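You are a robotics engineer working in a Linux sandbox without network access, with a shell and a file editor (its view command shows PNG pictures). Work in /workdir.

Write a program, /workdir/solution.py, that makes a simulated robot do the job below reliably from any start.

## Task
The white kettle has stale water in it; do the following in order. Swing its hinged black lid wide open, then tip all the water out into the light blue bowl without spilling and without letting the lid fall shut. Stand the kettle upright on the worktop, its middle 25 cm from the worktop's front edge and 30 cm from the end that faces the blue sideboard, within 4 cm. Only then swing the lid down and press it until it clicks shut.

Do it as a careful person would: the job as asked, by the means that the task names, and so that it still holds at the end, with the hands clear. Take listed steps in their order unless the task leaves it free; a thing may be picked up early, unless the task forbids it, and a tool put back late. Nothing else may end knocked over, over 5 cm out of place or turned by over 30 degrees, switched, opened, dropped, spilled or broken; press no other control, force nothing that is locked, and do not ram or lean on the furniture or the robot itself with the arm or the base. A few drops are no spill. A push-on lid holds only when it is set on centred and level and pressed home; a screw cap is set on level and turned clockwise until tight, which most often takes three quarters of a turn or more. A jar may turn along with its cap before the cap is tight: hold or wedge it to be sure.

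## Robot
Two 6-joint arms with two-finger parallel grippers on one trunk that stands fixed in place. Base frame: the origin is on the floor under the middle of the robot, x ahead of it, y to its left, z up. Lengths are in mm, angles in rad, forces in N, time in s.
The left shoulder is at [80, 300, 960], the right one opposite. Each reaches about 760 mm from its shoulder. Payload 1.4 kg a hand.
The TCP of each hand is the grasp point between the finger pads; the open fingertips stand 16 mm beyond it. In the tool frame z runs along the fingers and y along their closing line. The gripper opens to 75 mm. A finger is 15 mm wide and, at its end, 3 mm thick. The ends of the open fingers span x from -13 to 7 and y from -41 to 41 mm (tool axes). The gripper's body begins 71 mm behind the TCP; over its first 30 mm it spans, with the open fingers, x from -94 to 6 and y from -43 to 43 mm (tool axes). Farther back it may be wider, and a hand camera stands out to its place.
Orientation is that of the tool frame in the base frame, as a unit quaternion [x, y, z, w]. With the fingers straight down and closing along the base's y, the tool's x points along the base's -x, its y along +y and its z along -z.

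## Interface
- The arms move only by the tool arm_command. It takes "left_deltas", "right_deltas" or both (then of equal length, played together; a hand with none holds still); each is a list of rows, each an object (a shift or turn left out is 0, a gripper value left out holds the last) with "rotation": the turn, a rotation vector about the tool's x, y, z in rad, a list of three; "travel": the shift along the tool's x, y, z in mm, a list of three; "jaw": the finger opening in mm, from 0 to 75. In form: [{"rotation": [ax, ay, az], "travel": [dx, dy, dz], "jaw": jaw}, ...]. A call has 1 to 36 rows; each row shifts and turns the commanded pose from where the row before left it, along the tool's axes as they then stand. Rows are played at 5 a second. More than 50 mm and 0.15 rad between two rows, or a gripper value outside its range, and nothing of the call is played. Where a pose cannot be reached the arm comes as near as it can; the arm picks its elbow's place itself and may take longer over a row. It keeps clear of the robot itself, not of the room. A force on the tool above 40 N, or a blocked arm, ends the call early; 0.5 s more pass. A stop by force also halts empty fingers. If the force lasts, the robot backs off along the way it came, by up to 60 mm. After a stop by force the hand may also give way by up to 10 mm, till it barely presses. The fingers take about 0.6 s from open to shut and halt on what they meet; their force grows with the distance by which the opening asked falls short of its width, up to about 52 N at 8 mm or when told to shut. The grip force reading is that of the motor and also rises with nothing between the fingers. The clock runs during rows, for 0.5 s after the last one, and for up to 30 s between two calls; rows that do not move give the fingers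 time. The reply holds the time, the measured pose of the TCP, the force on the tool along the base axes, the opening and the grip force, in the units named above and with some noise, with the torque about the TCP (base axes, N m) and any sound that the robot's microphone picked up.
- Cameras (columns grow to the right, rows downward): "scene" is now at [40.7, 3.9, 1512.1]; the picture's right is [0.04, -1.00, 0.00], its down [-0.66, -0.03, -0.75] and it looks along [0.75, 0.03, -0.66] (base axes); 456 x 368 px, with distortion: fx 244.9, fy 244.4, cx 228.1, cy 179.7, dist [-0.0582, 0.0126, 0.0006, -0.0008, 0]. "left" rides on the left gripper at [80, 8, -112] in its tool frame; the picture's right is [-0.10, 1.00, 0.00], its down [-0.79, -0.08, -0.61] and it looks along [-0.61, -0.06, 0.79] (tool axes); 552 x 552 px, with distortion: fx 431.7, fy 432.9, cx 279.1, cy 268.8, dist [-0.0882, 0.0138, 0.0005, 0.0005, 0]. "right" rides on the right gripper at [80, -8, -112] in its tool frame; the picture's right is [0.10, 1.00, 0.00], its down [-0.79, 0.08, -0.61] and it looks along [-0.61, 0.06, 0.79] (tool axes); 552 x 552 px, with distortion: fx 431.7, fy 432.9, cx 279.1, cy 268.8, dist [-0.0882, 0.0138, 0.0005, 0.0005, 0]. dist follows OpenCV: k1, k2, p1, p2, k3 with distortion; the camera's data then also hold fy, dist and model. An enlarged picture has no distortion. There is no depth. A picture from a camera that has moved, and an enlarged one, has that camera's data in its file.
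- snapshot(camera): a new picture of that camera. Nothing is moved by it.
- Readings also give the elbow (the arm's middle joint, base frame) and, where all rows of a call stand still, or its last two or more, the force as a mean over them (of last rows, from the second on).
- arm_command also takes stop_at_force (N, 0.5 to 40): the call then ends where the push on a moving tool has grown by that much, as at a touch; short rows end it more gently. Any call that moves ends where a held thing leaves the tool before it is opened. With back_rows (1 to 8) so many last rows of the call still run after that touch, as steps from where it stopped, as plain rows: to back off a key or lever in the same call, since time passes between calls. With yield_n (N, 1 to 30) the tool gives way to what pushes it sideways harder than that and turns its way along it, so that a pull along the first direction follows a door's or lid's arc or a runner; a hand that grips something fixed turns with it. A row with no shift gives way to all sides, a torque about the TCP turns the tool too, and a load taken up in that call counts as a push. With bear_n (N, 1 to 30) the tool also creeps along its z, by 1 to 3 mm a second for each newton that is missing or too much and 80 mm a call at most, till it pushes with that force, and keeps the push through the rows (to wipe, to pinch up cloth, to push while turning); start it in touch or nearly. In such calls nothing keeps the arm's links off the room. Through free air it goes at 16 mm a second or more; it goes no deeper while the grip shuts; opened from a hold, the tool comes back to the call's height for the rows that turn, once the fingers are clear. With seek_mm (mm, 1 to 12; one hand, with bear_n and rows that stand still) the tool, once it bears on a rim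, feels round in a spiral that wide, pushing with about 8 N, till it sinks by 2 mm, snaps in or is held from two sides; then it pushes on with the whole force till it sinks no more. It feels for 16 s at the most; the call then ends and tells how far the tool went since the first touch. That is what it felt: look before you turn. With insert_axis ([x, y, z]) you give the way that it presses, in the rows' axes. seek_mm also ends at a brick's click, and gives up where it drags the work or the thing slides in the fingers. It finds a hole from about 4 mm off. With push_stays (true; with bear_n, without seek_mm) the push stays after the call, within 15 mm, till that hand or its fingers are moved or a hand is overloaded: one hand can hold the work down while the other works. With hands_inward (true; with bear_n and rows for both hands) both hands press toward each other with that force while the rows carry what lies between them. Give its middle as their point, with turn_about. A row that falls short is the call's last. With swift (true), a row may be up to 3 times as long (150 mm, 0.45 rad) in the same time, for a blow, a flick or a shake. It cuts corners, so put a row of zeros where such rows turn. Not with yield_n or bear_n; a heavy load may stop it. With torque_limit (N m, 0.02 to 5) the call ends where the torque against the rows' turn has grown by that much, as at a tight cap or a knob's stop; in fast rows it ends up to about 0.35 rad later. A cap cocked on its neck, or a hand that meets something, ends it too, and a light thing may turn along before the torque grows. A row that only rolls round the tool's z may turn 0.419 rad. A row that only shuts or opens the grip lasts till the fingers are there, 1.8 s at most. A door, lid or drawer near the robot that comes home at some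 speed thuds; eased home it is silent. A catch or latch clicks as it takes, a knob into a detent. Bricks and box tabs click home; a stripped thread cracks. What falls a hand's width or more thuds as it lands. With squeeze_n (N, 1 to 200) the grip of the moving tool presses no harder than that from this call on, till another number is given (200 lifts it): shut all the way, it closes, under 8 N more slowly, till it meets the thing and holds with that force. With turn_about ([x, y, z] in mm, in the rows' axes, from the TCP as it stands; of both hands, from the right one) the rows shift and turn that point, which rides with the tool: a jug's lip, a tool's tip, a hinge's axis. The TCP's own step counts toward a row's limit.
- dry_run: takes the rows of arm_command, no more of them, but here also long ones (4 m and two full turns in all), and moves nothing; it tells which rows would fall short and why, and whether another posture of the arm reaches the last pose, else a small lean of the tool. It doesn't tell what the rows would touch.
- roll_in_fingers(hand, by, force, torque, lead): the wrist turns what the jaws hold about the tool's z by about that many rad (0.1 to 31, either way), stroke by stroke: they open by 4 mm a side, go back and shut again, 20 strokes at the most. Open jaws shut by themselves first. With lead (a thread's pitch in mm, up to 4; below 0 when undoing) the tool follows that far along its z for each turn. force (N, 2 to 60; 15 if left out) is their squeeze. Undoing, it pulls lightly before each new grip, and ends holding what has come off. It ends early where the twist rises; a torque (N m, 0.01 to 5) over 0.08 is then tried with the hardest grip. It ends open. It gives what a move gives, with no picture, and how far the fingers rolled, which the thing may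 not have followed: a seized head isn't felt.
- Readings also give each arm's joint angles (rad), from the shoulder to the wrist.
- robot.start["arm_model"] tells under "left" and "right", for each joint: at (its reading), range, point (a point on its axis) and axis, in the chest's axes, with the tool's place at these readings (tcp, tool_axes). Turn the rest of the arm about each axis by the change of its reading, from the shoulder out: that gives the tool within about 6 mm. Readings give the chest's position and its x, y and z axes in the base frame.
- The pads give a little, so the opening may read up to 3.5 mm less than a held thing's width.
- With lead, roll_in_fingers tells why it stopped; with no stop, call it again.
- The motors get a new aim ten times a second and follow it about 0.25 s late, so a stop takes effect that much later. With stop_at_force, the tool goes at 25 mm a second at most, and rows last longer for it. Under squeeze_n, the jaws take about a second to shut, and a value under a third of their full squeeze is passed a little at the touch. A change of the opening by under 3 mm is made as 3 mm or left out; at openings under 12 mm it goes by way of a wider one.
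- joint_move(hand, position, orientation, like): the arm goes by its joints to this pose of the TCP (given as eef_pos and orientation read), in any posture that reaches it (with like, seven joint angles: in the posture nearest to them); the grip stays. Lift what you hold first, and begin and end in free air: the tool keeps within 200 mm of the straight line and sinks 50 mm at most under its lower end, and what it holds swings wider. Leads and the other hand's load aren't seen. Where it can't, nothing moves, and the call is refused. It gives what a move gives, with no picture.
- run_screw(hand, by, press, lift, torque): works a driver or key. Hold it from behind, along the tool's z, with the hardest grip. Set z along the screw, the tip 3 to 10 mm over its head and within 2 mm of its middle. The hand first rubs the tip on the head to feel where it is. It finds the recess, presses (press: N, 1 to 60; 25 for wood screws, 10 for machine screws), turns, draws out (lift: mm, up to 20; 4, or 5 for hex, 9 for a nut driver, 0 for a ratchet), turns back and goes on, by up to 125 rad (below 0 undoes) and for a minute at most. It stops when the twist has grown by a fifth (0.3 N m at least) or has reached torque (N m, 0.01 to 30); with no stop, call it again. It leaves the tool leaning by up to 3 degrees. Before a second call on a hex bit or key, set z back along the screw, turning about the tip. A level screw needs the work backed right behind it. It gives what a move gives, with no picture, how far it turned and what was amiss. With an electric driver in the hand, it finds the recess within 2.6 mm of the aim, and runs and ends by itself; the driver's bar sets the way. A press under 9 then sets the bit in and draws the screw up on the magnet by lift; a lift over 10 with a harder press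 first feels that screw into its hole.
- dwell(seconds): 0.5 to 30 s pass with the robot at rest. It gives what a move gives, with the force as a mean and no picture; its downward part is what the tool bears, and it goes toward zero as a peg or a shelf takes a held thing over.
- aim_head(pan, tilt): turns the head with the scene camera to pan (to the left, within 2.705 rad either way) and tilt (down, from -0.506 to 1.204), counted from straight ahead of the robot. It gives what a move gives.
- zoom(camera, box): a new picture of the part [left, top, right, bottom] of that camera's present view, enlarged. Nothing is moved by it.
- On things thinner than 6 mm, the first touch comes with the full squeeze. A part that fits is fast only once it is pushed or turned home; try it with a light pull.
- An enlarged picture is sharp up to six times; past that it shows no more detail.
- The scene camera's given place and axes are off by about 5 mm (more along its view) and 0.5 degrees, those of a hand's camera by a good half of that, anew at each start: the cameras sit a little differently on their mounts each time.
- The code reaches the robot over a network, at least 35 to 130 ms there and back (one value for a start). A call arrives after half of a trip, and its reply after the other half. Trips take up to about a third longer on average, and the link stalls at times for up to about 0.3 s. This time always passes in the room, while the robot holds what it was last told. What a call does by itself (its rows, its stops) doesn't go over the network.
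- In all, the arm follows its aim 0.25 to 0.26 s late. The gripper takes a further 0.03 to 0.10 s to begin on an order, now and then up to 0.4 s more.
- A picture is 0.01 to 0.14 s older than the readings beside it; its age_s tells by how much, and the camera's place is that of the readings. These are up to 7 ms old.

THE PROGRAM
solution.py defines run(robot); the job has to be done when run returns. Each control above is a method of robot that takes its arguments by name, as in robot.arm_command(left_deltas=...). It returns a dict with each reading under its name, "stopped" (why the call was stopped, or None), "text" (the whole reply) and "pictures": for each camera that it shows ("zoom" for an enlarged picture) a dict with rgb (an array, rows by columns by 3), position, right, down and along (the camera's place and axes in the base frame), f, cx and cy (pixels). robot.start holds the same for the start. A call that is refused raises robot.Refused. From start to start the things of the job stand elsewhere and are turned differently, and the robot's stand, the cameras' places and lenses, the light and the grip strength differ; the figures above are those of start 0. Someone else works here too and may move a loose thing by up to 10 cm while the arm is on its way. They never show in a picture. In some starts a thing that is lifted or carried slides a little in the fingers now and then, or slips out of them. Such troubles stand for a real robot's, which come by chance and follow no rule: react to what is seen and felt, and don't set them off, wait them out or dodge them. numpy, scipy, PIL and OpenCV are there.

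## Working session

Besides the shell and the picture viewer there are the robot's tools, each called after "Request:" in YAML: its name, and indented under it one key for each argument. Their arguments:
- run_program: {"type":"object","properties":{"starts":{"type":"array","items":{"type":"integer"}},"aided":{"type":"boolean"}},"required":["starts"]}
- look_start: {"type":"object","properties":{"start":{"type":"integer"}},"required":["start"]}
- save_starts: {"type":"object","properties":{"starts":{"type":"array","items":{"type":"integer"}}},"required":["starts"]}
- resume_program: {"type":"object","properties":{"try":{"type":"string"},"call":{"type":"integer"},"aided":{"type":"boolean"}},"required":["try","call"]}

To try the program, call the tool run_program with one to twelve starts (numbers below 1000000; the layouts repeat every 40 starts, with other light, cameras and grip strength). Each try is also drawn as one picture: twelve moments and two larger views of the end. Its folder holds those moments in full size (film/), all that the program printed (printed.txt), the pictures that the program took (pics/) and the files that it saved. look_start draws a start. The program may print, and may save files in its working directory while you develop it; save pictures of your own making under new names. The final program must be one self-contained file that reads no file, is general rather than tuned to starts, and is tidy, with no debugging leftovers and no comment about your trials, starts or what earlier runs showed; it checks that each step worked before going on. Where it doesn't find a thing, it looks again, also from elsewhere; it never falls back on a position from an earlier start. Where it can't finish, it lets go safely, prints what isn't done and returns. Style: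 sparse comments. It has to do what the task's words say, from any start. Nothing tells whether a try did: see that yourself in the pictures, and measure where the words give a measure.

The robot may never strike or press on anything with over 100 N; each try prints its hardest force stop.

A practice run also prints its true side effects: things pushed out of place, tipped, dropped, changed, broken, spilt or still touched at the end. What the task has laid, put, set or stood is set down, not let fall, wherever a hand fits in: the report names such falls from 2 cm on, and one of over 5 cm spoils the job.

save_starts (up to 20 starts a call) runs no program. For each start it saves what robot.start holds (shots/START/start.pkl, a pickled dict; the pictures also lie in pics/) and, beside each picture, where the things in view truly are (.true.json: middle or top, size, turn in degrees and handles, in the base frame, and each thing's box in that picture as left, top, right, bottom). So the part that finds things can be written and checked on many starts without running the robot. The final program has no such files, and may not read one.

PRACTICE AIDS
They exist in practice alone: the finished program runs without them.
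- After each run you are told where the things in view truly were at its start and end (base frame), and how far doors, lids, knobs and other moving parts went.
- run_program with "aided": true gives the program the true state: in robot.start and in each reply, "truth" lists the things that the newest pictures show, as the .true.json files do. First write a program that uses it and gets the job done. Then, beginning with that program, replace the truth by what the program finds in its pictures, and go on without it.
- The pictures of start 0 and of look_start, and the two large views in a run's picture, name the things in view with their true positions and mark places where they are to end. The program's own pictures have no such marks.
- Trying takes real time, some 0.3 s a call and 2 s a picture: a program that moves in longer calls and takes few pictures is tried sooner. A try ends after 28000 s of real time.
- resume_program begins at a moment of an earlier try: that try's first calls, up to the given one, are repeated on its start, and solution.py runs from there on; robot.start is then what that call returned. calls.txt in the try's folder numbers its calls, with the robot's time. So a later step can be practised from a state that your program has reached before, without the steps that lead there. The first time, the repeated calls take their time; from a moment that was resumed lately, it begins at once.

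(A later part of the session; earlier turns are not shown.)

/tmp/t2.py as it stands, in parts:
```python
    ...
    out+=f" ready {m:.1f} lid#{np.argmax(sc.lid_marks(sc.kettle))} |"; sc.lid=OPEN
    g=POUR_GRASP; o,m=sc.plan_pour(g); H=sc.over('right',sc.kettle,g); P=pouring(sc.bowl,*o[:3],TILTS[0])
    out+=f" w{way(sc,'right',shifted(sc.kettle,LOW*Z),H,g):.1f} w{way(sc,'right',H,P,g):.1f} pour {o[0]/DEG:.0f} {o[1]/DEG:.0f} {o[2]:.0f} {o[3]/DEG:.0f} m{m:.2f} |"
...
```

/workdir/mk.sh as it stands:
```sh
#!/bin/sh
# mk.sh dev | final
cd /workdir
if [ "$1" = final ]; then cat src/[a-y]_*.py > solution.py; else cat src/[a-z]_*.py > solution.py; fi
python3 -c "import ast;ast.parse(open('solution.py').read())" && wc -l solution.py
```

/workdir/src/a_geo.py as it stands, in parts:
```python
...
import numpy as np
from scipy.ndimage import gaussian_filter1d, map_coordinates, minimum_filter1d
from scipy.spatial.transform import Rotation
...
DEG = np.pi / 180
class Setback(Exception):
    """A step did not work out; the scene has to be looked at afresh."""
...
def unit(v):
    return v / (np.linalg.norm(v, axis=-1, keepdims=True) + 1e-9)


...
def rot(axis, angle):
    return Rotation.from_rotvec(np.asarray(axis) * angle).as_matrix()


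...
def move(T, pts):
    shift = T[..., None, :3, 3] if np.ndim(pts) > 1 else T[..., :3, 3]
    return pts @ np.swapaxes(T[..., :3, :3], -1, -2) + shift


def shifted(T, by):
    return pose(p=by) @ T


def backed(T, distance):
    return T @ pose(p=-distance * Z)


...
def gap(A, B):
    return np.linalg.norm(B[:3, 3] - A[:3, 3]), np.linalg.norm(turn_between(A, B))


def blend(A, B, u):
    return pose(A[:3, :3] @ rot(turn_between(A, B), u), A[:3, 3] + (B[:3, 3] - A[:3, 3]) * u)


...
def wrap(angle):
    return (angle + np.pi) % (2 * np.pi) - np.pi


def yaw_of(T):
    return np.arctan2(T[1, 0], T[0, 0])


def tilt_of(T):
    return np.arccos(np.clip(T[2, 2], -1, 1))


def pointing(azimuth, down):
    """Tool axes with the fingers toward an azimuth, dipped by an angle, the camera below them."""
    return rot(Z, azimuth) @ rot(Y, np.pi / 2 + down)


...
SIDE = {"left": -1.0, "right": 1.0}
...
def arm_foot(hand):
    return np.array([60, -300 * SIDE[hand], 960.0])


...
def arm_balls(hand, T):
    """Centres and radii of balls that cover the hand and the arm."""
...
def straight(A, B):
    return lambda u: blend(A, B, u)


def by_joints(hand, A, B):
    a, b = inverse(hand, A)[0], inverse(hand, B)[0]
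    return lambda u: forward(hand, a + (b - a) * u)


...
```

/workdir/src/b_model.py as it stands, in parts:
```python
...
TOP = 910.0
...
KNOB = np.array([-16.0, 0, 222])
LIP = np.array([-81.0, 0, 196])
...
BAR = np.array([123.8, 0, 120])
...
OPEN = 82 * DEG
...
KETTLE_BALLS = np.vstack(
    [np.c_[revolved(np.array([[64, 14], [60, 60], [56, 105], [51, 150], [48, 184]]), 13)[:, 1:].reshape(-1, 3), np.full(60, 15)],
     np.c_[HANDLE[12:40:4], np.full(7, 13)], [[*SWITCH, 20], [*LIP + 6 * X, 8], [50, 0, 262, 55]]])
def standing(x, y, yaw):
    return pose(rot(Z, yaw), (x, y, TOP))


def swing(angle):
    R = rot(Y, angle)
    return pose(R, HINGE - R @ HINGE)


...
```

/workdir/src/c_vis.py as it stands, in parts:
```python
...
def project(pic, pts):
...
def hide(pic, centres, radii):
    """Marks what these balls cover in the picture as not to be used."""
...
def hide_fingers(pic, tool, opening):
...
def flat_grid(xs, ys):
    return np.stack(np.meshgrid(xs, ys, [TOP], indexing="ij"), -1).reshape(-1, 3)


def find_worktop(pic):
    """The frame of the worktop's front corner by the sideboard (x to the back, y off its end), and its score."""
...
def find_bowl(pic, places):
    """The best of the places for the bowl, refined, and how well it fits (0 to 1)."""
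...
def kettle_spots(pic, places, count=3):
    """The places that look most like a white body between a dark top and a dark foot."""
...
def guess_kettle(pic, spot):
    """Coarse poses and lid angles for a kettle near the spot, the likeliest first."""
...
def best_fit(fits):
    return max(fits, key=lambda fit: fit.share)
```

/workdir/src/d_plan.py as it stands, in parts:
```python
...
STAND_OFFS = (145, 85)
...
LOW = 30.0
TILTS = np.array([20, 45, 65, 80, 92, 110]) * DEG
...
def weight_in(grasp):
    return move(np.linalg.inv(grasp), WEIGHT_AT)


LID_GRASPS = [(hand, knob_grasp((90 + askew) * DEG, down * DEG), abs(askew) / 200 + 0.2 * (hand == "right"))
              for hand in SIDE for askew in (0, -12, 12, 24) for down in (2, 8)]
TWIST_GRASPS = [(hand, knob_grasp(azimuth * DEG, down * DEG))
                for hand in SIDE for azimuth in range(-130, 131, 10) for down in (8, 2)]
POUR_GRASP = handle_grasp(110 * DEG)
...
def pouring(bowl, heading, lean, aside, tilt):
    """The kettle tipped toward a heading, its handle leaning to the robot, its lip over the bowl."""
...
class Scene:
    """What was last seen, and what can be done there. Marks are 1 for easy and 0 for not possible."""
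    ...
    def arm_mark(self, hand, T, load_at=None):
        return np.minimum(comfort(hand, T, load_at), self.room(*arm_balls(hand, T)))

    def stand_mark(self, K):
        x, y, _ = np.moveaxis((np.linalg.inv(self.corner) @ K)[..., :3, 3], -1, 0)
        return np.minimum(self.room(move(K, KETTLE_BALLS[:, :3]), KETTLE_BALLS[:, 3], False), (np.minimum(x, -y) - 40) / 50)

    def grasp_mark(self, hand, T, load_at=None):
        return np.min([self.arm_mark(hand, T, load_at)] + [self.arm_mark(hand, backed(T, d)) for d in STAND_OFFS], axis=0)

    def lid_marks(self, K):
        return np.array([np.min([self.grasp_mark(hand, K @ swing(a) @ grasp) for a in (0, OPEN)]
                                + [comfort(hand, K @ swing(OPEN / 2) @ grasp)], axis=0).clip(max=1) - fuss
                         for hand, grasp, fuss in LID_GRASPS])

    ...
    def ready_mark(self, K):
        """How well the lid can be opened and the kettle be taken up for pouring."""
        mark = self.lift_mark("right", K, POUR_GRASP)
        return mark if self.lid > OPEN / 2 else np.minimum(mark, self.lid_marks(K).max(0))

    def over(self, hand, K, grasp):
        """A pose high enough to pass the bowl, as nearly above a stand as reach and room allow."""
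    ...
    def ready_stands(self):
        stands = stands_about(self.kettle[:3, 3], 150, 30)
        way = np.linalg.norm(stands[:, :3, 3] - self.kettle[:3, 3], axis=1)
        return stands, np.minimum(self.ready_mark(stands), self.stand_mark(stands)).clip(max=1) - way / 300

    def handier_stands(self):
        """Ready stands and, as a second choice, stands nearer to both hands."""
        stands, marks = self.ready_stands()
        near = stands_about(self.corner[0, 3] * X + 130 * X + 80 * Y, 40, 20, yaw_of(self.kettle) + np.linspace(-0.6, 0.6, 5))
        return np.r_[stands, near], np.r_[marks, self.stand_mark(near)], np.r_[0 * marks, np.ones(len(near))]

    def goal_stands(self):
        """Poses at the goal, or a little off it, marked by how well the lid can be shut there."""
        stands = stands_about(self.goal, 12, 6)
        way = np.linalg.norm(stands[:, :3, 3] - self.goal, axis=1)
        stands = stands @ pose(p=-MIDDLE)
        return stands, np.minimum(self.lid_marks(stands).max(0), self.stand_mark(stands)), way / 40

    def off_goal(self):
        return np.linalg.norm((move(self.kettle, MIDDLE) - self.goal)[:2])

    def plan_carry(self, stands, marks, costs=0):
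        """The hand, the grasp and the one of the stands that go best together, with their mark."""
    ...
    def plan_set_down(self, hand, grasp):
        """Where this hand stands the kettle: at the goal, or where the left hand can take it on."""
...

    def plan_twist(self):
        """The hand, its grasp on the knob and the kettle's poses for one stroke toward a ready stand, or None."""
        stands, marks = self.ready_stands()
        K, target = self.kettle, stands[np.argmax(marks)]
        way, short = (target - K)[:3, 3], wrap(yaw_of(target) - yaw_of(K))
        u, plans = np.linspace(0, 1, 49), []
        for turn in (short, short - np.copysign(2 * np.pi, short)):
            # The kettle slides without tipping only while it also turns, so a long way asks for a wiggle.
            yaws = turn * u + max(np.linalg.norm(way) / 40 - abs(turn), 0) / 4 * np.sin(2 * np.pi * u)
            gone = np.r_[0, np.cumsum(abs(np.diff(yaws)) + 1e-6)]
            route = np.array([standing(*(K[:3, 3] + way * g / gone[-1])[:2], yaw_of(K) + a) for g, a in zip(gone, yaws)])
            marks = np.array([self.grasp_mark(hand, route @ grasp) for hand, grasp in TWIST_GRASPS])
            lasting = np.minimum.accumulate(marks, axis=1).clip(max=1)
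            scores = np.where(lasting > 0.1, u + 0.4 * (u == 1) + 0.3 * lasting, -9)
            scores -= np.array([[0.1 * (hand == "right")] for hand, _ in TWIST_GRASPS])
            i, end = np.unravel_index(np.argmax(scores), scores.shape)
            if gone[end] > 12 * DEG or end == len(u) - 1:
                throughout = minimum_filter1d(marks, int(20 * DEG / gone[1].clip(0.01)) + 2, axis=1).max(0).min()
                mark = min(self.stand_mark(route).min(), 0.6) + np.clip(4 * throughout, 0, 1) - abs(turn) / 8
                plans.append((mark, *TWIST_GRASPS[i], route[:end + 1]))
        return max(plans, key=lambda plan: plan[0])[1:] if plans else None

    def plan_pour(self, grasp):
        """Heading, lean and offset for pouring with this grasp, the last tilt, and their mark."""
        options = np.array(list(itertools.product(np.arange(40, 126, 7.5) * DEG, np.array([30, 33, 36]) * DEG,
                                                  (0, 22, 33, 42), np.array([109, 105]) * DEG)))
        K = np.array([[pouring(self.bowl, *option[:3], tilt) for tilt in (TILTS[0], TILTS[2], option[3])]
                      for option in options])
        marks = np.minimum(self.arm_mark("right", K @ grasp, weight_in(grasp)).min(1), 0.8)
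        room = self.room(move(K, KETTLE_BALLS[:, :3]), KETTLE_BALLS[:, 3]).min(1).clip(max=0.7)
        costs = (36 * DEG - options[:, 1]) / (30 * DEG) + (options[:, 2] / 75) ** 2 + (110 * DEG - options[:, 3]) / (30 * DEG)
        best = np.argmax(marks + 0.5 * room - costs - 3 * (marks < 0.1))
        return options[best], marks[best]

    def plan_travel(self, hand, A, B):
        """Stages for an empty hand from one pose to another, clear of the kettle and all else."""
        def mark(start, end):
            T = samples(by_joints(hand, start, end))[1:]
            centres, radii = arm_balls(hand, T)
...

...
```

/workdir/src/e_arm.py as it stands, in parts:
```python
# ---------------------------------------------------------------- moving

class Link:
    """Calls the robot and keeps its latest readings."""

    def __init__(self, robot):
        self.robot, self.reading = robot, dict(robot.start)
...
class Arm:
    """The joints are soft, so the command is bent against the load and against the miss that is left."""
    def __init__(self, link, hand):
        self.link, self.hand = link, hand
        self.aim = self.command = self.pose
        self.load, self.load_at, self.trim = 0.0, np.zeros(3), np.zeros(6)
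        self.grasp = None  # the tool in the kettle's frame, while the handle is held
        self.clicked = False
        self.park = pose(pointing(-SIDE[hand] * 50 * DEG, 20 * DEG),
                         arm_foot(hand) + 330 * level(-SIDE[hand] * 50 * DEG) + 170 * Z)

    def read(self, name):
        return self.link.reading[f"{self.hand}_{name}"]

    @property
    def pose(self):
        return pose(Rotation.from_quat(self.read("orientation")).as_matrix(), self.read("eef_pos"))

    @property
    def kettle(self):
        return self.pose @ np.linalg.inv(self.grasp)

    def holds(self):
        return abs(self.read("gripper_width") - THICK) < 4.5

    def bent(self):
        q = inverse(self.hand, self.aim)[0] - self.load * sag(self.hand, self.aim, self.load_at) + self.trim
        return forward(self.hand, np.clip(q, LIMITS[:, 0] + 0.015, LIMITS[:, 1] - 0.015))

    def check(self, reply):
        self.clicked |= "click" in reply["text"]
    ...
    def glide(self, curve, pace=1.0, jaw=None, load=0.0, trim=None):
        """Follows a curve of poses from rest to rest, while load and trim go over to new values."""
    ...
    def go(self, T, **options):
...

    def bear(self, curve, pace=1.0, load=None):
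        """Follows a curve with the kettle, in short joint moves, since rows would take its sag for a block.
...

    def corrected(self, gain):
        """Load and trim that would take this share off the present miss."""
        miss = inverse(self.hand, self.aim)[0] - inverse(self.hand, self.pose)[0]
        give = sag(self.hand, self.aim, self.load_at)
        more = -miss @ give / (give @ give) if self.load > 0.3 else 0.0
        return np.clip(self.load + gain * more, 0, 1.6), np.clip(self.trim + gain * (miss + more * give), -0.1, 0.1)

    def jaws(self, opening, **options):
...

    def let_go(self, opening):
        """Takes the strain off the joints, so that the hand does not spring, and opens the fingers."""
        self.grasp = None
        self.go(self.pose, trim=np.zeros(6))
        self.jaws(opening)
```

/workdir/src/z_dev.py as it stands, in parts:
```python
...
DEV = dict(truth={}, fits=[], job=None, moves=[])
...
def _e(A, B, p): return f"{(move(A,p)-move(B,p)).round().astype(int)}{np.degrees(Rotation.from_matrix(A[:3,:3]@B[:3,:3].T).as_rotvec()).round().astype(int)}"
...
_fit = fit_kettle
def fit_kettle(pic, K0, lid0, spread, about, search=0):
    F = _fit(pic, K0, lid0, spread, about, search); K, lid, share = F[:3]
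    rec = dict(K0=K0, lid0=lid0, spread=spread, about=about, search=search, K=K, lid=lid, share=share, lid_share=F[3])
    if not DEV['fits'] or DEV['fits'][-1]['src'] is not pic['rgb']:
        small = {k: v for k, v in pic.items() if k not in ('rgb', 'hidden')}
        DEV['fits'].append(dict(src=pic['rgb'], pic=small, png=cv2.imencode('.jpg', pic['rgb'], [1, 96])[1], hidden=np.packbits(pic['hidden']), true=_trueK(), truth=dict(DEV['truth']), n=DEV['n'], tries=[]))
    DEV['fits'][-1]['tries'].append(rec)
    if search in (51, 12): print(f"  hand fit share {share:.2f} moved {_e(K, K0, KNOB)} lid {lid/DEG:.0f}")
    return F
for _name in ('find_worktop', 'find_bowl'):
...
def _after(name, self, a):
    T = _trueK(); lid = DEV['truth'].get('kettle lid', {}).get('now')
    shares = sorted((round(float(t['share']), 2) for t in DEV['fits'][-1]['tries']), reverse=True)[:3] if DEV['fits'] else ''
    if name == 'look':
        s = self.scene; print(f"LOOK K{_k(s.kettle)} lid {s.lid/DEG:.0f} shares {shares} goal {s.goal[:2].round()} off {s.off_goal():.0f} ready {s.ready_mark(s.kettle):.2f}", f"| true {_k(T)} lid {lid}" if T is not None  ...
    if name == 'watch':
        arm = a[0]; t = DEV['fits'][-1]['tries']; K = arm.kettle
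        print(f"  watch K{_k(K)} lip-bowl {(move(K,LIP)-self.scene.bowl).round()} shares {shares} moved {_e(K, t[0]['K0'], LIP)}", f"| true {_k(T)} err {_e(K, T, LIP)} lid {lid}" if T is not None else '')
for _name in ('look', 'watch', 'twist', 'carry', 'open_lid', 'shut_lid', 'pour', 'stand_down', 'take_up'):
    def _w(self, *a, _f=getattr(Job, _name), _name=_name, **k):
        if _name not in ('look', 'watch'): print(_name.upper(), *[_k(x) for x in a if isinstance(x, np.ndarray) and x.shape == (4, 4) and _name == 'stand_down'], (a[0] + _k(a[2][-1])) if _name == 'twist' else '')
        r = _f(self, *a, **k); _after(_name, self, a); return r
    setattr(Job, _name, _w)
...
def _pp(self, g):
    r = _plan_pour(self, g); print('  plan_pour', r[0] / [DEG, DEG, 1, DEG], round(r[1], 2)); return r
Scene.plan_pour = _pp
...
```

```bash
cd /workdir && python3 - <<'E'
p='src/d_plan.py'
s=open(p).read(); i=s.index('    def plan_twist('); j=s.index('    def plan_pour(')
s=s[:i]+'''    def strokes(self, route, overlap):
        """Splits a route into strokes, each with the grasp on the knob that lasts longest; None if there is a gap."""
        marks = np.array([self.grasp_mark(hand, route @ grasp) for hand, grasp in TWIST_GRASPS])
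        fuss = np.array([[0.1 * (hand == "right")] for hand, _ in TWIST_GRASPS])
        u, start, strokes = np.linspace(0, 1, len(route)), 0, []
        while len(strokes) < 5:
            lasting = np.minimum.accumulate(marks[:, start:], axis=1).clip(max=1)
            scores = np.where(lasting > 0.1, u[start:] + 0.4 * (u[start:] == 1) + 0.3 * lasting - fuss, -9)
            i, steps = np.unravel_index(np.argmax(scores), scores.shape)
            strokes.append((*TWIST_GRASPS[i], route[start:start + steps + 1]))
            if start + steps == len(route) - 1:
                return strokes
            if steps < 2 * overlap:
                break
            start += steps - overlap
        return None

    def plan_twist(self):
        """The hand, its grasp on the knob and the kettle's poses for one stroke toward a ready stand, or None."""
        stands, marks = self.ready_stands()
        K, target = self.kettle, stands[np.argmax(marks)]
        way, short = (target - K)[:3, 3], wrap(yaw_of(target) - yaw_of(K))
        u, plans = np.linspace(0, 1, 61), []
        for turn in (short, short - np.copysign(2 * np.pi, short)):
            # The kettle slides without tipping only while it also turns, so a long way asks for a wiggle.
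            yaws = turn * u + max(np.linalg.norm(way) / 40 - abs(turn), 0) / 4 * np.sin(2 * np.pi * u)
            gone = np.r_[0, np.cumsum(abs(np.diff(yaws)) + 1e-6)]
            route = np.array([standing(*(K[:3, 3] + way * g / gone[-1])[:2], yaw_of(K) + a) for g, a in zip(gone, yaws)])
            strokes, room = self.strokes(route, int(6 * DEG / gone[-1] * len(u)) + 1), self.stand_mark(route).min()
            if strokes and room > 0:
                plans.append((2 * min(room, 0.6) - len(strokes) / 2 - abs(turn) / 4, strokes[0]))
        return max(plans, key=lambda plan: plan[0])[1] if plans else None

'''+s[j:]
open(p,'w').write(s)
p='src/a_geo.py'
s=open(p).read().replace(", map_coordinates, minimum_filter1d",", map_coordinates"); open(p,'w').write(s)
E
python3 /tmp/t2.py | cut -d'|' -f1,2
```

```text
0 K(585,284,7) B[549.0, -199.0] g[680. 150.] | l55->(531,257,-89) c1.2 ready 1.0 lid#0 
1 K(589,268,-88) B[545.0, -112.0] g[680. 150.] | l61->(559,238,-100) c1.8 ready 0.9 lid#0 
2 K(623,92,-160) B[709.0, -234.0] g[730. 150.] | l61->(623,92,-130) c2.1 ready 1.0 lid#0 
3 K(642,130,47) B[781.0, -139.0] g[730. 150.] | l32->(642,130,-39) c1.4 l61->(642,130,-120) c1.9 ready 1.0 lid#0 
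4 K(597,71,17) B[545.0, -221.0] g[680. 150.] | l44->(597,71,-81) c1.3 l61->(597,71,-120) c2.3 ready 1.0 lid#0 
5 K(626,122,-180) B[661.0, -86.0] g[680. 150.] | l61->(626,122,-130) c1.8 ready 0.9 lid#0 
7 K(584,231,-73) B[639.0, -210.0] g[680. 150.] | l61->(554,231,-100) c1.7 ready 1.0 lid#0 
8 K(649,181,80) B[654.0, -160.0] g[730. 150.] | l28->(636,168,-10) c1.5 l49->(612,168,-98) c1.6 ready 1.0 lid#0 
9 K(623,-10,156) B[673.0, -303.0] g[680.  50.] | r28->(623,-10,-171) c1.8 l61->(623,-10,-130) c1.9 ready 1.0 lid#0 
10 K(716,110,-174) B[585.0, -252.0] g[730. 150.] | CARRY l(656,50,-130) w1.1 ready 1.0 lid#0 
11 K(511,66,-54) B[547.0, -226.0] g[680. 150.] | l61->(541,66,-120) c0.8 ready 1.0 lid#0 
12 K(586,135,-145) B[564.0, -171.0] g[680. 150.] | l61->(586,135,-120) c2.3 ready 1.0 lid#0 
13 K(632,70,162) B[721.0, -295.0] g[680.  50.] | l61->(632,70,-130) c1.7 ready 1.0 lid#0 
14 K(534,247,-3) B[660.0, -111.0] g[680. 150.] | l55->(534,247,-90) c1.3 ready 1.0 lid#0 
15 K(636,236,-169) B[629.0, -177.0] g[680. 150.] | l61->(576,206,-110) c1.6 ready 1.0 lid#0 
16 K(566,163,130) B[643.0, -137.0] g[680. 150.] | l23->(566,163,38) c1.9 l34->(566,163,-49) c1.9 l61->(566,163,-120) c1.9 ready 1.0 lid#0 
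17 K(555,146,47) B[544.0, -205.0] g[680. 150.] | l33->(555,146,-42) c1.7 l61->(555,146,-120) c1.7 ready 1.0 lid#0 
18 K(585,62,86) B[731.0, -218.0] g[680.  50.] | l26->(585,62,150) c1.8 l61->(585,62,-120) c2.3 ready 1.0 lid#0 
19 K(635,137,-174) B[561.0, -128.0] g[680. 100.] | l61->(635,137,-120) c1.6 ready 1.0 lid#0 
20 K(662,121,62) B[740.0, -222.0] g[730. 150.] | l30->(662,121,-21) c1.1 l61->(662,121,-110) c1.2 ready 0.9 lid#0 
21 K(564,102,-110) B[534.0, -206.0] g[680. 100.] | ready 1.0 lid#0 
22 K(615,178,-8) B[662.0, -234.0] g[680.  50.] | l61->(615,178,-100) c1.0 ready 1.0 lid#0 
23 K(541,183,-75) B[666.0, -234.0] g[680.  50.] | ready 1.0 lid#0 
24 K(501,12,43) B[551.0, -278.0] g[680. 100.] | l30->(515,12,-36) c0.6 l61->(515,12,-120) c0.9 ready 1.0 lid#0 
25 K(700,166,-178) B[722.0, -153.0] g[730. 150.] | CARRY l(640,106,-130) w1.4 ready 1.0 lid#0 
26 K(561,152,126) B[594.0, -155.0] g[680. 150.] | l18->(561,152,158) c1.8 r23->(561,152,-172) c1.8 l61->(561,152,-120) c1.8 ready 1.0 lid#0 
27 K(571,-31,75) B[762.0, -255.0] g[730. 100.] | r35->(571,-31,163) c1.0 l61->(571,-31,-130) c1.0 ready 1.0 lid#0 
28 K(648,199,-73) B[687.0, -232.0] g[730. 150.] | l61->(618,169,-110) c2.0 ready 1.0 lid#0 
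29 K(527,135,-13) B[636.0, -117.0] g[680. 150.] | l60->(527,135,-108) c1.1 ready 1.0 lid#0 
30 K(608,152,-134) B[566.0, -222.0] g[680. 150.] | l61->(608,152,-120) c2.2 ready 1.0 lid#0 
31 K(639,95,-72) B[582.0, -182.0] g[730. 150.] | l61->(639,95,-130) c2.1 ready 1.0 lid#0 
32 K(608,102,-163) B[623.0, -221.0] g[730. 100.] | l61->(608,102,-120) c1.8 ready 1.0 lid#0 
33 K(649,95,9) B[652.0, -195.0] g[730. 150.] | l42->(649,95,-86) c1.3 l61->(649,95,-130) c2.3 ready 1.0 lid#0 
34 K(637,181,174) B[589.0, -136.0] g[680. 150.] | l61->(607,181,-110) c1.6 ready 1.0 lid#0 
35 K(622,41,36) B[766.0, -221.0] g[730. 100.] | l32->(622,41,-50) c1.8 l61->(622,41,-130) c2.0 ready 1.0 lid#0 
36 K(654,112,136) B[774.0, -199.0] g[730. 150.] | l20->(654,112,55) c1.4 l31->(654,112,-33) c1.2 l61->(654,112,-120) c1.5 ready 1.0 lid#0 
37 K(560,126,123) B[537.0, -143.0] g[680. 150.] | r34->(560,126,-173) c1.8 l61->(560,126,-120) c1.8 ready 1.0 lid#0 
38 K(639,109,111) B[749.0, -238.0] g[730. 100.] | l22->(639,109,27) c1.6 l35->(639,109,-62) c1.5 l61->(639,109,-130) c2.4 ready 1.0 lid#0 
39 K(641,197,129) B[627.0, -245.0] g[680.  50.] | l23->(630,186,41) c0.9 l36->(613,186,-47) c0.9 l61->(583,186,-120) c1.7 ready 1.0 lid#0 
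```

```bash
cd /workdir && cat > src/f_job.py <<'E'
# ---------------------------------------------------------------- the job

VIEWS = ((-0.12, 0.72), (0.3, 0.78), (-0.5, 0.78), (0.1, 0.6))
NEAR_GOAL = 20.0
ON_WORKTOP = np.array([15, 15, 2, 0.005, 0.005, 0.2])
IN_HAND = np.array([7, 7, 7, 0.08, 0.08, 0.08])
BY_READING = np.array([20, 20, 20, 0.07, 0.07, 0.07])
SLIPS = [pose(R, BAR - R @ BAR) for R in [rot(axis, angle * DEG) for axis, angles in
                                          ((Z, (9, -9, 18, -18, 28, -28)), (Y, (-8, -16)), (X, (8, -8, 16, -16, 26, -26)))
                                          for angle in angles]] + [pose(p=-d * Z) for d in (15, 30)]


class Job:
    def __init__(self, robot):
        self.link = Link(robot)
        self.arms = {hand: Arm(self.link, hand) for hand in SIDE}
        self.scene = self.overview = self.view = self.corner = None
        self.emptied = self.latched = False
        self.misses = 0

    # -- looking

    def without_robot(self, pic):
        pic = dict(pic)
        for arm in self.arms.values():
            centres, radii = arm_balls(arm.hand, arm.pose)
            hide(pic, centres, radii + 4)
        return pic

    def turn_head(self, view):
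        if view != self.view:
            self.link("aim_head", pan=view[0], tilt=view[1])
        self.view = view
        self.overview = self.without_robot(self.link("snapshot", camera="scene")["pictures"]["scene"])

    def close_up(self, point, size):
        height, width = self.overview["rgb"].shape[:2]
        depth = (point - self.overview["position"]) @ self.overview["along"]
        half = np.minimum(self.overview["f"] * size / depth * np.array([1.24, 1]), [width / 2, height / 2])
        middle = np.clip(project(self.overview, point), half, [width, height] - half)
        box = np.r_[middle - half, middle + half].round().astype(int).tolist()
        return self.without_robot(self.link("zoom", camera="scene", box=box)["pictures"]["zoom"])

    def places(self):
        return move(self.corner, flat_grid(range(40, 420, 8), range(-950, -30, 8)) - TOP * Z)

    def find_kettle(self):
        """The standing kettle's pose and its lid's angle (the lid rests only shut or wide open), or None."""
        for spot in kettle_spots(self.overview, self.places()):
            pic = self.close_up(spot + 140 * Z, 200)
            share, _, K = best_fit(fit_kettle(pic, K, lid, ON_WORKTOP, K[:3, 3]) for K, lid in guess_kettle(pic, spot)[:5])
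            if share > 0.5:
                raised = fit_kettle(pic, K, OPEN, ON_WORKTOP, K[:3, 3]).lid_share > 0.25
                return standing(*K[:2, 3], yaw_of(K)), OPEN * raised
        return None

    def look(self):
        """Finds the worktop, the bowl and the kettle, if need be with the head turned elsewhere."""
        bowl = kettle = None
        for view in VIEWS:
            self.turn_head(view)
            if self.corner is None:
                corner, score = find_worktop(self.overview)
                if score < 0.3:
                    continue
                self.corner = corner
            if bowl is None:
                place, score = find_bowl(self.overview, self.places())
                bowl = place if score > 0.3 else None
            kettle = kettle or self.find_kettle()
            if bowl is not None and kettle:
                self.scene = Scene(self.corner, bowl, *kettle)
                if view != VIEWS[0]:
                    self.turn_head(VIEWS[0])
                return
        raise Setback("the worktop, the bowl or the upright kettle is not to be seen")

    def watch(self, arm, search=15):
        """Sees how the kettle sits in the hand and whether its lid has fallen; tells if it was seen."""
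        K, lid, tcp = arm.kettle, self.scene.lid, arm.pose[:3, 3]
        pic = self.close_up(move(K, 130 * Z + 20 * X), 220)
        fit = fit_kettle(pic, K, lid, IN_HAND, tcp, search)
        if lid and fit.lid_share < 0.25:
            fallen = fit_kettle(pic, K, 0, IN_HAND, tcp, search)
            if fallen.share > max(fit.share + 0.1, 0.5):
                fit, self.scene.lid = fallen, 0
        if fit.share < 0.55:
            fit = best_fit([fit] + [fit_kettle(pic, K @ slip, self.scene.lid, IN_HAND, tcp, search) for slip in SLIPS])
        if fit.share > 0.4:
            arm.hold(fit.kettle)
        return fit.share > 0.4

    def watch_bowl(self, arm):
        """Sees where the bowl is now, beside or under the held kettle; tells if it was seen."""
        pic = self.close_up(self.scene.bowl + 40 * Z, 240)
        hide(pic, move(arm.kettle, KETTLE_BALLS[:, :3]), KETTLE_BALLS[:, 3] + 14)
        place, score = find_bowl(pic, flat_grid(*(np.arange(-160, 161, 8) + c for c in self.scene.bowl[:2])))
        if score > 0.25:
            self.scene.bowl = place
        return score > 0.25

    def sight(self, arm, K, doubt):
        """The standing kettle's pose as the arm reads it, by the hand's camera and a guess."""
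        pic = dict(self.link("snapshot", camera=arm.hand)["pictures"][arm.hand])
        hide_fingers(pic, arm.pose, arm.read("gripper_width"))
        knob = move(K, KNOB)
        ray = unit(knob - pic["position"])
        fit = best_fit(fit_kettle(pic, shifted(K, ray * doubt * off), self.scene.lid, BY_READING * doubt, knob, int(51 * doubt))
                       for off in (0, -14, 14))
        if fit.share < 0.45:
            raise Setback("the kettle is no longer where it was seen")
        return fit.kettle

    # -- taking and leaving

    def travel(self, arm, T, jaw=None):
        for stage in self.scene.plan_travel(arm.hand, arm.aim, T) if self.scene else [T]:
            arm.glide(by_joints(arm.hand, arm.aim, stage), pace=1.6, jaw=jaw, trim=np.zeros(6))

    def take(self, arm, grasp, squeeze=200, above=0.0):
        """Closes in by the hand's camera and grips; gives the kettle's pose as the arm reads it."""
        far, near = STAND_OFFS
        self.travel(arm, backed(self.scene.kettle @ grasp, far), jaw=75)
        K = self.sight(arm, self.scene.kettle, 1)
        arm.way_in = far - near
        arm.go(backed(K @ grasp, near))
        K = self.sight(arm, K, 0.45)
        arm.way_in = far
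        arm.go(K @ grasp @ pose(p=(-above, 0, -45)), jaw=JAW, pace=0.7)
        arm.go(K @ grasp, pace=0.4, trim=arm.corrected(0.9)[1])
        if gap(arm.pose, arm.aim)[0] > 12:
            raise Setback("the fingers met something on their way in")
        arm.jaws(0, squeeze_n=squeeze)
        if not arm.holds():
            self.misses += 1
            raise Setback("the fingers missed their hold")
        return K

    def take_knob(self, arm, grasp, squeeze):
        """Comes down to the knob at a slant, and nearer to the lid after a miss."""
        lower = (0, 4, 7, -4)[self.misses % 4] - 2 * bool(self.scene.lid)
        K = self.take(arm, swing(self.scene.lid) @ grasp @ pose(p=lower * X), squeeze, above=6)
        self.misses = 0
        return K

    def withdraw(self, arm):
        """Stands down what the hand carries, lets go and parks the arm out of the view."""
        if gap(arm.aim, arm.park)[0] < 1:
            return
        if arm.grasp is not None and arm.holds():
            self.stand_down(arm, self.scene.plan_set_down(arm.hand, arm.grasp))
        if arm.read("gripper_width") < JAW - 8:
            arm.let_go()
        way_out, arm.way_in = arm.way_in, 0
        if way_out:
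            arm.go(backed(arm.aim, way_out))
        elif arm.aim[2, 2] < -0.9:
            arm.go(pose(pointing(0, 70 * DEG), arm_foot(arm.hand) + (190, -30 * SIDE[arm.hand], 90)), pace=2)
        self.travel(arm, arm.park)
        arm.step()

    def take_up(self, arm, grasp):
        self.take(arm, grasp)
        self.misses = 0
        arm.hold(self.scene.kettle)
        if not self.watch(arm, search=45):
            arm.let_go()
            raise Setback("the kettle is not to be seen in the hand")
        K = self.scene.kettle = standing(*arm.kettle[:2, 3], yaw_of(arm.kettle))
        arm.bear(straight(arm.aim, shifted(arm.aim, LOW / 2 * Z)), load=0.95 if self.emptied else 1.1)
        self.bring(arm, shifted(K, LOW * Z), pace=0.25)
        self.watch(arm)

    def bring(self, arm, K, pace=1.0):
        """Moves the held kettle straight to a pose."""
        arm.carry(straight(arm.aimed_kettle, K), pace)

    def stand_down(self, arm, K):
        """Brings the held kettle over a stand, above the bowl if it is high, and lowers it onto it."""
        if arm.kettle[2, 3] > TOP + 2.5 * LOW:
            self.bring(arm, self.scene.over(arm.hand, K, arm.grasp))
        for height in (LOW + 5, LOW / 2):
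            self.watch(arm)
            self.bring(arm, shifted(K, height * Z), pace=0.6)
        self.watch(arm)
        arm.bear(straight(arm.aim, shifted(K, -2 * Z) @ arm.grasp), pace=0.5, load=0.0)
        self.scene.kettle = K
        arm.let_go()

    # -- the steps

    def twist(self, hand, grasp, route):
        """One stroke that turns and slides the kettle on the worktop, held by its knob."""
        arm = self.arms[hand]
        top, held = move(self.take_knob(arm, grasp, 200), KNOB[2] * Z), arm.aim
        steps = np.c_[route[:, :3, 3] - route[0, :3, 3], np.unwrap([yaw_of(T) for T in route]) - yaw_of(route[0])]

        def stroke(u):
            *shift, turn = (np.interp(u, np.linspace(0, 1, len(steps)), column) for column in steps.T)
            return pose(rot(Z, turn), top + shift - rot(Z, turn) @ top) @ held

        arm.glide(stroke, pace=0.8)
        self.scene.kettle = route[-1]
        arm.let_go()

    def carry(self, *stands):
        hand, grasp, K = self.scene.plan_carry(*stands)
        self.latched = False
        self.take_up(self.arms[hand], grasp)
        self.stand_down(self.arms[hand], K)

    def make_ready(self):
        """Turns or moves the kettle till its lid and its handle are in easy reach."""
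        stroke = not self.scene.lid and self.scene.plan_twist()
        if stroke:
            self.twist(*stroke)
        else:
            self.carry(*self.scene.handier_stands())

    def swing_lid(self, *angles):
        """Takes the lid by its knob and swings it to one angle after the other; gives the arm, still holding."""
        hand, grasp, _ = LID_GRASPS[np.argmax(self.scene.lid_marks(self.scene.kettle))]
        arm, angles = self.arms[hand], (self.scene.lid, *angles)
        K = self.take_knob(arm, grasp, 25)
        held = np.linalg.inv(K @ swing(angles[0])) @ arm.aim
        for start, end in zip(angles, angles[1:]):
            arm.clicked = False
            arm.glide(lambda u: K @ swing(start + (end - start) * u) @ held, pace=0.8)
            if not arm.holds():
                self.misses += 1
                raise Setback("the knob has slipped from the fingers")
            self.scene.lid = np.clip(end, 0, OPEN)
        return arm

    def open_lid(self):
        self.swing_lid(OPEN + 7 * DEG).let_go()

    def shut_lid(self):
        arm = self.swing_lid(2 * DEG) if self.scene.lid else self.swing_lid(25 * DEG, 2 * DEG)
        arm.load_at = np.zeros(3)
        for press in (0.3, 0.5):
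            arm.go(arm.aim, load=-press)
            if arm.clicked:
                break
        self.latched = arm.clicked
        arm.let_go()
        if not self.latched:
            raise Setback("the lid did not click")

    def tip(self, arm, plan, to, pace):
        """Tips the held kettle to a tilt, and on the way takes off what it is out of its planned pose."""
        K = arm.aimed_kettle
        start = tilt_of(K)
        miss = K @ np.linalg.inv(pouring(*plan, start))
        arm.carry(lambda u: blend(miss, np.eye(4), min(3 * u, 1)) @ pouring(*plan, start + (to - start) * u), pace)

    def tip_out(self, arm):
        """Empties the kettle and tips it back; tips it back at once where the bowl has moved away."""
        scene = self.scene
        plan, last = scene.plan_pour(arm.grasp)
        self.bring(arm, pouring(*plan, TILTS[0]))
        try:
            for tilt in np.r_[np.array([42, 60, 72, 82, 90, 97, 103]) * DEG, last]:
                if not self.watch(arm) and tilt < 75 * DEG:
                    raise Setback("the kettle is not to be seen in the hand")
                if not scene.lid:
                    raise Setback("the lid has fallen shut")
                if tilt < 85 * DEG and not self.watch_bowl(arm) and tilt < 65 * DEG:
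                    raise Setback("the bowl is not to be seen")
                if np.linalg.norm(scene.bowl - plan[0]) > 20:
                    return
                self.tip(arm, plan, tilt, 0.7 if tilt < 65 * DEG else 0.3)
            time.sleep(4)
            self.watch(arm)
            self.emptied = tilt_of(arm.kettle) > 101 * DEG
        finally:
            if arm.holds():
                self.tip(arm, plan, TILTS[0], 0.7)

    def pour(self):
        arm, scene = self.arms["right"], self.scene
        self.take_up(arm, POUR_GRASP)
        self.bring(arm, scene.over("right", scene.kettle, arm.grasp))
        for _ in range(3):
            if not (self.watch(arm) and self.watch_bowl(arm)):
                raise Setback("the kettle in the hand or the bowl is not to be seen")
            self.tip_out(arm)
            if self.emptied:
                break
        self.watch(arm)
        self.stand_down(arm, scene.plan_set_down("right", arm.grasp))

    def next_step(self):
        """The step that is due by what was last seen, or None when all is done."""
        scene = self.scene
        if not self.emptied:
            if scene.ready_mark(scene.kettle) < 0.35:
                return self.make_ready
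            return self.pour if scene.lid else self.open_lid
        if self.latched and not scene.lid and scene.off_goal() < 30:
            return None
        if scene.off_goal() > NEAR_GOAL or scene.lid_marks(scene.kettle).max() < 0:
            return lambda: self.carry(*scene.goal_stands())
        return self.shut_lid


def run(robot):
    job, setbacks = Job(robot), 0
    for _ in range(24):
        try:
            for arm in job.arms.values():
                job.withdraw(arm)
            if setbacks > 7:
                break
            job.look()
            step = job.next_step()
            if step is None:
                print("Done: the kettle is empty, stands on its place, and its lid has clicked shut.")
                return
            step()
        except Setback as setback:
            setbacks += 1
            print(f"Setback: {setback}.")
    print("Not done:", "standing the kettle on its place and shutting the lid." if job.emptied else
          "emptying the kettle, standing it on its place and shutting the lid.")
E
python3 - <<'E'
def sub(path, a, b):
    s=open(path).read(); assert s.count(a)==1, (path,a,s.count(a)); open(path,'w').write(s.replace(a,b))
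p='/workdir/src/e_arm.py'
sub(p,'''# ---------------------------------------------------------------- moving

''','''# ---------------------------------------------------------------- moving

JAW = 47.0


''')
sub(p,'''        self.clicked = False
''','''        self.way_in = 0.0  # how far the hand has to go straight back to be clear
        self.clicked = False
''')
sub(p,'''    def holds(self):''','''    @property
    def aimed_kettle(self):
        return self.aim @ np.linalg.inv(self.grasp)

    def hold(self, K):
        self.grasp = np.linalg.inv(K) @ self.pose
        self.load_at = weight_in(self.grasp)

    def holds(self):''')
sub(p,'''    def corrected(self, gain):''','''    def carry(self, curve, pace):
        self.bear(lambda u: curve(u) @ self.grasp, pace)

    def corrected(self, gain):''')
sub(p,'def let_go(self, opening):','def let_go(self):')
sub(p,'''        self.jaws(opening)
''','''        self.jaws(JAW)
''')
p='/workdir/src/d_plan.py'
sub(p,'''"""Heading, lean and offset for pouring with this grasp, the last tilt, and their mark."""''','''"""The bowl's place, heading, lean and offset for pouring with this grasp, and the last tilt."""''')
sub(p,'''        return options[best], marks[best]
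''','''        if marks[best] < 0:
            raise Setback("the bowl is out of reach with this hold")
        return (self.bowl, *options[best, :3]), options[best, 3]
''')
sub(p,'return mark if self.lid > OPEN / 2 else','return mark if self.lid else')
p='/workdir/src/z_dev.py'
sub(p,"F = _fit(pic, K0, lid0, spread, about, search); K, lid, share = F[:3]","F = _fit(pic, K0, lid0, spread, about, search); K, lid, share = F.kettle, lid0, F.share")
sub(p,"lid_share=F[3])","lid_share=F.lid_share)")
sub(p,'''    if search in (51, 12): print(f"  hand fit share {share:.2f} moved {_e(K, K0, KNOB)} lid {lid/DEG:.0f}")
''','')
sub(p,'''    if name == 'watch':''','''    if name == 'sight':
        print(f"  sight shares {shares} moved {_e(DEV['r'], a[1], KNOB)}")
    if name == 'watch':''')
sub(p,"for _name in ('look', 'watch', 'twist',","for _name in ('look', 'watch', 'sight', 'twist',")
sub(p,"if _name not in ('look', 'watch'):","if _name not in ('look', 'watch', 'sight'):")
sub(p,"r = _f(self, *a, **k); _after","r = DEV['r'] = _f(self, *a, **k); _after")
sub(p,"print('  plan_pour', r[0] / [DEG, DEG, 1, DEG], round(r[1], 2))","print('  plan_pour', np.array(r[0][1:]) / [DEG, DEG, 1], r[1] / DEG)")
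sub(p,"shares {shares} moved {_e(K, t[0]['K0'], LIP)}\"","shares {shares} ls {t[0]['lid_share']:.2f} moved {_e(K, t[0]['K0'], LIP)}\"")
s=open('/tmp/t2.py').read().replace("o,m=sc.plan_pour(g);","pl,last=sc.plan_pour(g); o=[*pl[1:],last]; m=sc.arm_mark('right',np.array([pouring(*pl,t) for t in (*TILTS[:5],last)])@g,weight_in(g)).min();")
open('/tmp/t2.py','w').write(s)
E
./mk.sh dev
```

```text
1276 solution.py
```

```bash
cd /workdir && python3 - <<'E'
def sub(path, a, b):
    s=open(path).read(); assert s.count(a)==1, (path,a,s.count(a)); open(path,'w').write(s.replace(a,b))
sub('src/f_job.py','''        miss = K @ np.linalg.inv(pouring(*plan, start))
        arm.carry(lambda u: blend(miss, np.eye(4), min(3 * u, 1)) @ pouring(*plan, start + (to - start) * u), pace)
''','''        first = pouring(*plan, start)
        arm.carry(lambda u: blend(K, first, min(3 * u, 1)) @ np.linalg.inv(first) @ pouring(*plan, start + (to - start) * u), pace)
''')
E
./mk.sh dev
```

```text
1276 solution.py
```

Request:
run_program:
  starts: [0,13]
  aided: true

```text
start 0: the program ran to its end; ended at 479 s after 428 calls; force stops 0; side effects: none; picture: runs/025_start0/film.png
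truly, at the start (base frame, mm): kettle lid middle [585.0, 285.0, 1109.0], turned to -0.0 degrees (shut 0.0, open 82.0); kettle middle [613.0, 288.0, 1008.0], turned 7.0 degrees; bowl middle [549.0, -199.0, 951.0], turned 17.0 degrees; left sink counter worktop top [738.0, 73.0, 910.0], turned -90.0 degrees; kettle switch middle [648.0, 195.0, 932.0], turned to -0.0 degrees (shut 0.0, open 14.0); sink counter cupboard door middle [477.0, 128.0, 515.0], turned to 0.0 degrees (shut 0.0, open 94.0)
truly, at the end (base frame, mm): kettle lid middle [696.0, 165.0, 1109.0], turned to -0.0 degrees (shut 0.0, open 82.0); kettle middle [691.0, 138.0, 1008.0], turned -100.0 degrees; bowl middle [546.0, -184.0, 951.0], turned 11.0 degrees
truly, parts that move: kettle lid turns from 0 (shut) to 82 (open) degrees: -0 at the start, -0 to 82 on the way, -0 at the end; kettle switch turns from 0 (shut) to 14 (open) degrees: -0 at the start, -0 to -0 on the way, 0 at the end; sink counter cupboard door turns from 0 (shut) to 94 (open) degrees: 0 at the start, 0 to 0 on the way, 0 at the end; spray bottle trigger turns from 0 (shut) to 20 (open) degrees: -0 at the start, -0 to -0 on the way, -0 at the end; tap spout turns from 0 (shut) to 60 (open) degrees: 0 at the start, 0 to 0 on the way, 0 at the end
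8 b-0 p6
   #402 t430 l 0r p[ 682   49 1037] e[-1 -2  4][ 2  0 -1] ld0.26 lag25 F[2 0 0] w20.5 | z0 t0 ln-0 lid81.8 b-0 p6
   #403 t431 l 0r p[ 682   49 1037] e[-1 -2  5][ 2  0 -1] ld0.17 lag14 F[ 4 -1  2] w20.5 | z0 t0 ln-0 lid81.8 b-0 p6
   #404 t431 l 0r p[ 682   49 1036] e[-1 -2  6][ 2  0 -1] ld0.09 lag4 F[ 3 -1  2] w20.5 | z0 t0 ln-0 lid81.8 b-0 p6
   #405 t432 l 0r p[ 682   49 1036] e[-1 -2  8][ 1  0 -1] ld0.00 lag8 F[ 5 -3  4] w20.5 | z0 t0 ln-0 lid81.8 b-0 p5
   #406 t434 l 4r p[ 682   48 1036] e[ 0 -1  0][0 0 0] ld0.00 lag1 F[-2  1  0] w20.5
   #407 t435 l 1r p[ 682   48 1036] e[0 0 0][0 0 0] ld0.00 lag0 F[-1  0 -1] w46.5
   #408 t437 l 9r p[ 542   77 1044] e[ 2  0 -6][1 1 0] ld0.00 lag6 F[ 6 -2  0] w46.5
   #409 t442 l 24r p[ 274  555 1130] e[1 2 0][0 0 0] ld0.00 lag2 F[1 1 1] w46.5
   #410 t443 l 0r p[ 274  554 1131] e[2 1 1][0 0 0] ld0.00 lag2 F[0 1 1] w46.5
  find_bowl [ 553. -179.] score 0.62 [546.0, -184.0, 951.0]
LOOK K(701,181,0 y-100 t0) lid 82 shares [0.74, 0.73, 0.63] goal [683. 169.] off 16 ready -1.14 | true (692,168,0 y-101 t0) lid 81.8
SHUT_LID 
   #413 t451 l 24r p[ 550  133 1185] e[-1  3 -1][0 0 0] ld0.00 lag3 F[-4  2 -2] w74.6
  sight shares [0.81, 0.79, 0.79] moved [-16 -16  13][-1 -1 -1]
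   #415 t455 l 4r p[ 589  111 1200] e[-3  2  1][0 0 0] ld0.00 lag4 F[-6  2 -3] w74.6
  sight shares [0.73, 0.73, 0.71] moved [ 1  3 -2][0 0 0]
   #417 t457 l 4r p[ 628   99 1204] e[-3 -1  6][0 0 0] ld0.00 lag7 F[-10   4  -4] w46.5
   #418 t459 l 7r p[ 676  100 1198] e[0 1 0][0 0 0] ld0.00 lag6 F[-11   5  -4] w46.5
   #419 t461 l 1r p[ 676  100 1198] e[0 1 0][0 0 0] ld0.00 lag6 F[-6  3  0] w22.4
   #420 t468 l 33r p[ 696  184 1148] e[3 2 2][ 0 -1  0] ld0.00 lag8 F[ 2 -1  2] w22.4 heard: click
   #421 t469 l 4r p[ 696  184 1146] e[3 2 0][ 0 -1  0] ld-0.30 lag48 F[-2  0  2] w22.4
   #422 t471 l 4r p[ 696  184 1149] e[0 0 3][0 0 0] ld0.00 lag3 F[ 6 -1  3] w22.4
   #423 t472 l 1r p[ 696  183 1148] e[ 0 -1  2][0 0 0] ld0.00 lag2 F[1 0 0] w47.5
   #424 t474 l 9r p[ 556  210 1138] e[ 2 -1 -6][0 1 0] ld0.00 lag6 F[ 6 -2  2] w47.5
   #425 t478 l 18r p[ 274  553 1132] e[1 0 2][0 0 0] ld0.00 lag3 F[2 0 0] w47.5
   #426 t479 l 0r p[ 273  553 1132] e[1 1 2][ 0  0 -1] ld0.00 lag3 F[1 0 1] w47.5
  find_bowl [ 553. -179.] score 0.63 [546.0, -184.0, 951.0]
LOOK K(706,178,0 y-99 t0) lid 0 shares [0.77, 0.76, 0.59] goal [683. 169.] off 21 ready -1.14 | true (696,165,0 y-100 t0) lid -0.0
Done: the kettle is empty, stands on its place, and its lid has clicked shut.

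start 13: the program ran to its end; ended at 460 s after 379 calls; force stops 0; side effects: none; picture: runs/025_start13/film.png
truly, at the start (base frame, mm): kettle lid middle [632.0, 70.0, 1109.0], turned to -0.0 degrees (shut 0.0, open 82.0); kettle middle [605.0, 79.0, 1008.0], turned 162.0 degrees; bowl middle [721.0, -295.0, 951.0], turned 62.0 degrees; left sink counter worktop top [738.0, -27.0, 910.0], turned -90.0 degrees; kettle switch middle [612.0, 178.0, 932.0], turned to -0.0 degrees (shut 0.0, open 14.0)
truly, at the end (base frame, mm): kettle lid middle [696.0, 62.0, 1109.0], turned to -0.0 degrees (shut 0.0, open 82.0); kettle middle [687.0, 36.0, 1008.0], turned -108.0 degrees; bowl middle [721.0, -295.0, 951.0], turned 61.0 degrees; left sink counter worktop top [738.0, -27.0, 910.0], turned -90.0 degrees
truly, parts that move: kettle lid turns from 0 (shut) to 82 (open) degrees: -0 at the start, -0 to 82 on the way, -0 at the end; kettle switch turns from 0 (shut) to 14 (open) degrees: -0 at the start, -0 to -0 on the way, 0 at the end; spray bottle trigger turns from 0 (shut) to 20 (open) degrees: -0 at the start, -0 to -0 on the way, -0 at the end; tap spout turns from 0 (shut) to 60 (open) degrees: 0 at the start, 0 to 0 on the way, 0 at the end; tap lever turns from 0 (shut) to 40 (open) degrees: -0 at the start, -0 to -0 on the way, -0 at the end
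103 lid81.9 b-1 p5
   #353 t406 r 0r p[ 665  -57 1038] e[3 3 1][ 2 -1  0] ld0.28 lag28 F[10  8  0] w20.5 | z3 t2 ln104 lid81.9 b-1 p6
   #354 t407 r 0r p[ 666  -57 1036] e[4 3 0][ 1 -2  0] ld0.19 lag19 F[4 4 0] w20.5 | z3 t3 ln112 lid81.9 b-1 p6
   #355 t408 r 0r p[ 665  -56 1035] e[4 4 1][ 1 -1  0] ld0.09 lag9 F[7 5 0] w20.5 | z2 t2 ln116 lid81.9 b-1 p6
   #356 t409 r 0r p[ 665  -56 1034] e[3 4 2][ 1 -2  0] ld0.00 lag6 F[0 1 0] w20.5 | z2 t2 ln104 lid81.9 b-1 p6
   #357 t410 r 4r p[ 664  -54 1035] e[-1  2  0][0 0 0] ld0.00 lag2 F[3 2 0] w20.5
   #358 t411 r 1r p[ 664  -55 1035] e[0 1 0][0 0 0] ld0.00 lag1 F[1 0 0] w47.5
   #359 t414 r 9r p[ 535   -2 1048] e[ 4  2 -5][0 0 0] ld0.00 lag7 F[4 5 1] w47.5
   #360 t420 r 28r p[ 272 -555 1133] e[ 0 -2  3][0 0 0] ld0.00 lag4 F[ 2 -1  1] w47.5
   #361 t421 r 0r p[ 273 -554 1133] e[ 1 -2  3][0 0 0] ld0.00 lag4 F[ 1 -2  2] w47.5
  find_bowl [ 725. -297.] score 0.49 [721.0, -295.0, 951.0]
LOOK K(698,64,0 y-110 t0) lid 82 shares [0.8, 0.76, 0.75] goal [679.  46.] off 15 ready 0.92 | true (698,64,0 y-109 t0) lid 82.0
SHUT_LID 
   #364 t430 l 28r p[ 542   39 1156] e[-1  3 -1][0 1 0] ld0.00 lag3 F[-3  3 -1] w75.0
  sight shares [0.78, 0.78, 0.78] moved [ 1  0 -3][0 1 3]
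   #366 t434 l 4r p[ 600   13 1172] e[-4 -1  2][0 0 0] ld0.00 lag5 F[-7  4 -1] w75.0
  sight shares [0.71, 0.7, 0.69] moved [-1  1  1][0 0 0]
   #368 t436 l 4r p[ 636    1 1184] e[-5  1  5][ 0 -1  0] ld0.00 lag7 F[-11   7  -2] w47.0
   #369 t438 l 7r p[ 685   -2 1186] e[-1  2  1][0 0 0] ld0.00 lag8 F[-8  4 -2] w47.0
   #370 t440 l 1r p[ 686   -2 1186] e[0 2 0][0 0 0] ld0.00 lag7 F[-7  5  0] w21.8
   #371 t447 l 33r p[ 714   76 1129] e[ 5 -3 -3][-1 -1  0] ld0.00 lag5 F[ 0 -1  0] w21.5 heard: click
   #372 t449 l 4r p[ 714   76 1128] e[ 5 -3 -5][-1 -1  0] ld-0.30 lag44 F[11 -5  6] w21.5
   #373 t450 l 4r p[ 714   76 1129] e[0 0 2][0 0 0] ld0.00 lag2 F[-1  0  1] w21.5
   #374 t451 l 1r p[ 713   76 1129] e[0 0 1][0 0 0] ld0.00 lag1 F[ 4 -1  2] w46.5
   #375 t454 l 9r p[ 572   88 1128] e[ 3  0 -5][0 1 0] ld0.00 lag6 F[ 4 -3  2] w46.5
   #376 t459 l 23r p[ 274  554 1135] e[2 1 5][ 1 -1  0] ld0.00 lag5 F[2 0 2] w46.5
   #377 t460 l 0r p[ 273  554 1133] e[1 1 3][ 1 -1  0] ld0.00 lag3 F[ 0  1 -1] w46.5
  find_bowl [ 724. -297.] score 0.49 [721.0, -295.0, 951.0]
LOOK K(695,64,0 y-108 t0) lid 0 shares [0.82, 0.6, 0.58] goal [679.  46.] off 13 ready 0.63 | true (695,62,0 y-108 t0) lid -0.0
Done: the kettle is empty, stands on its place, and its lid has clicked shut.
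```

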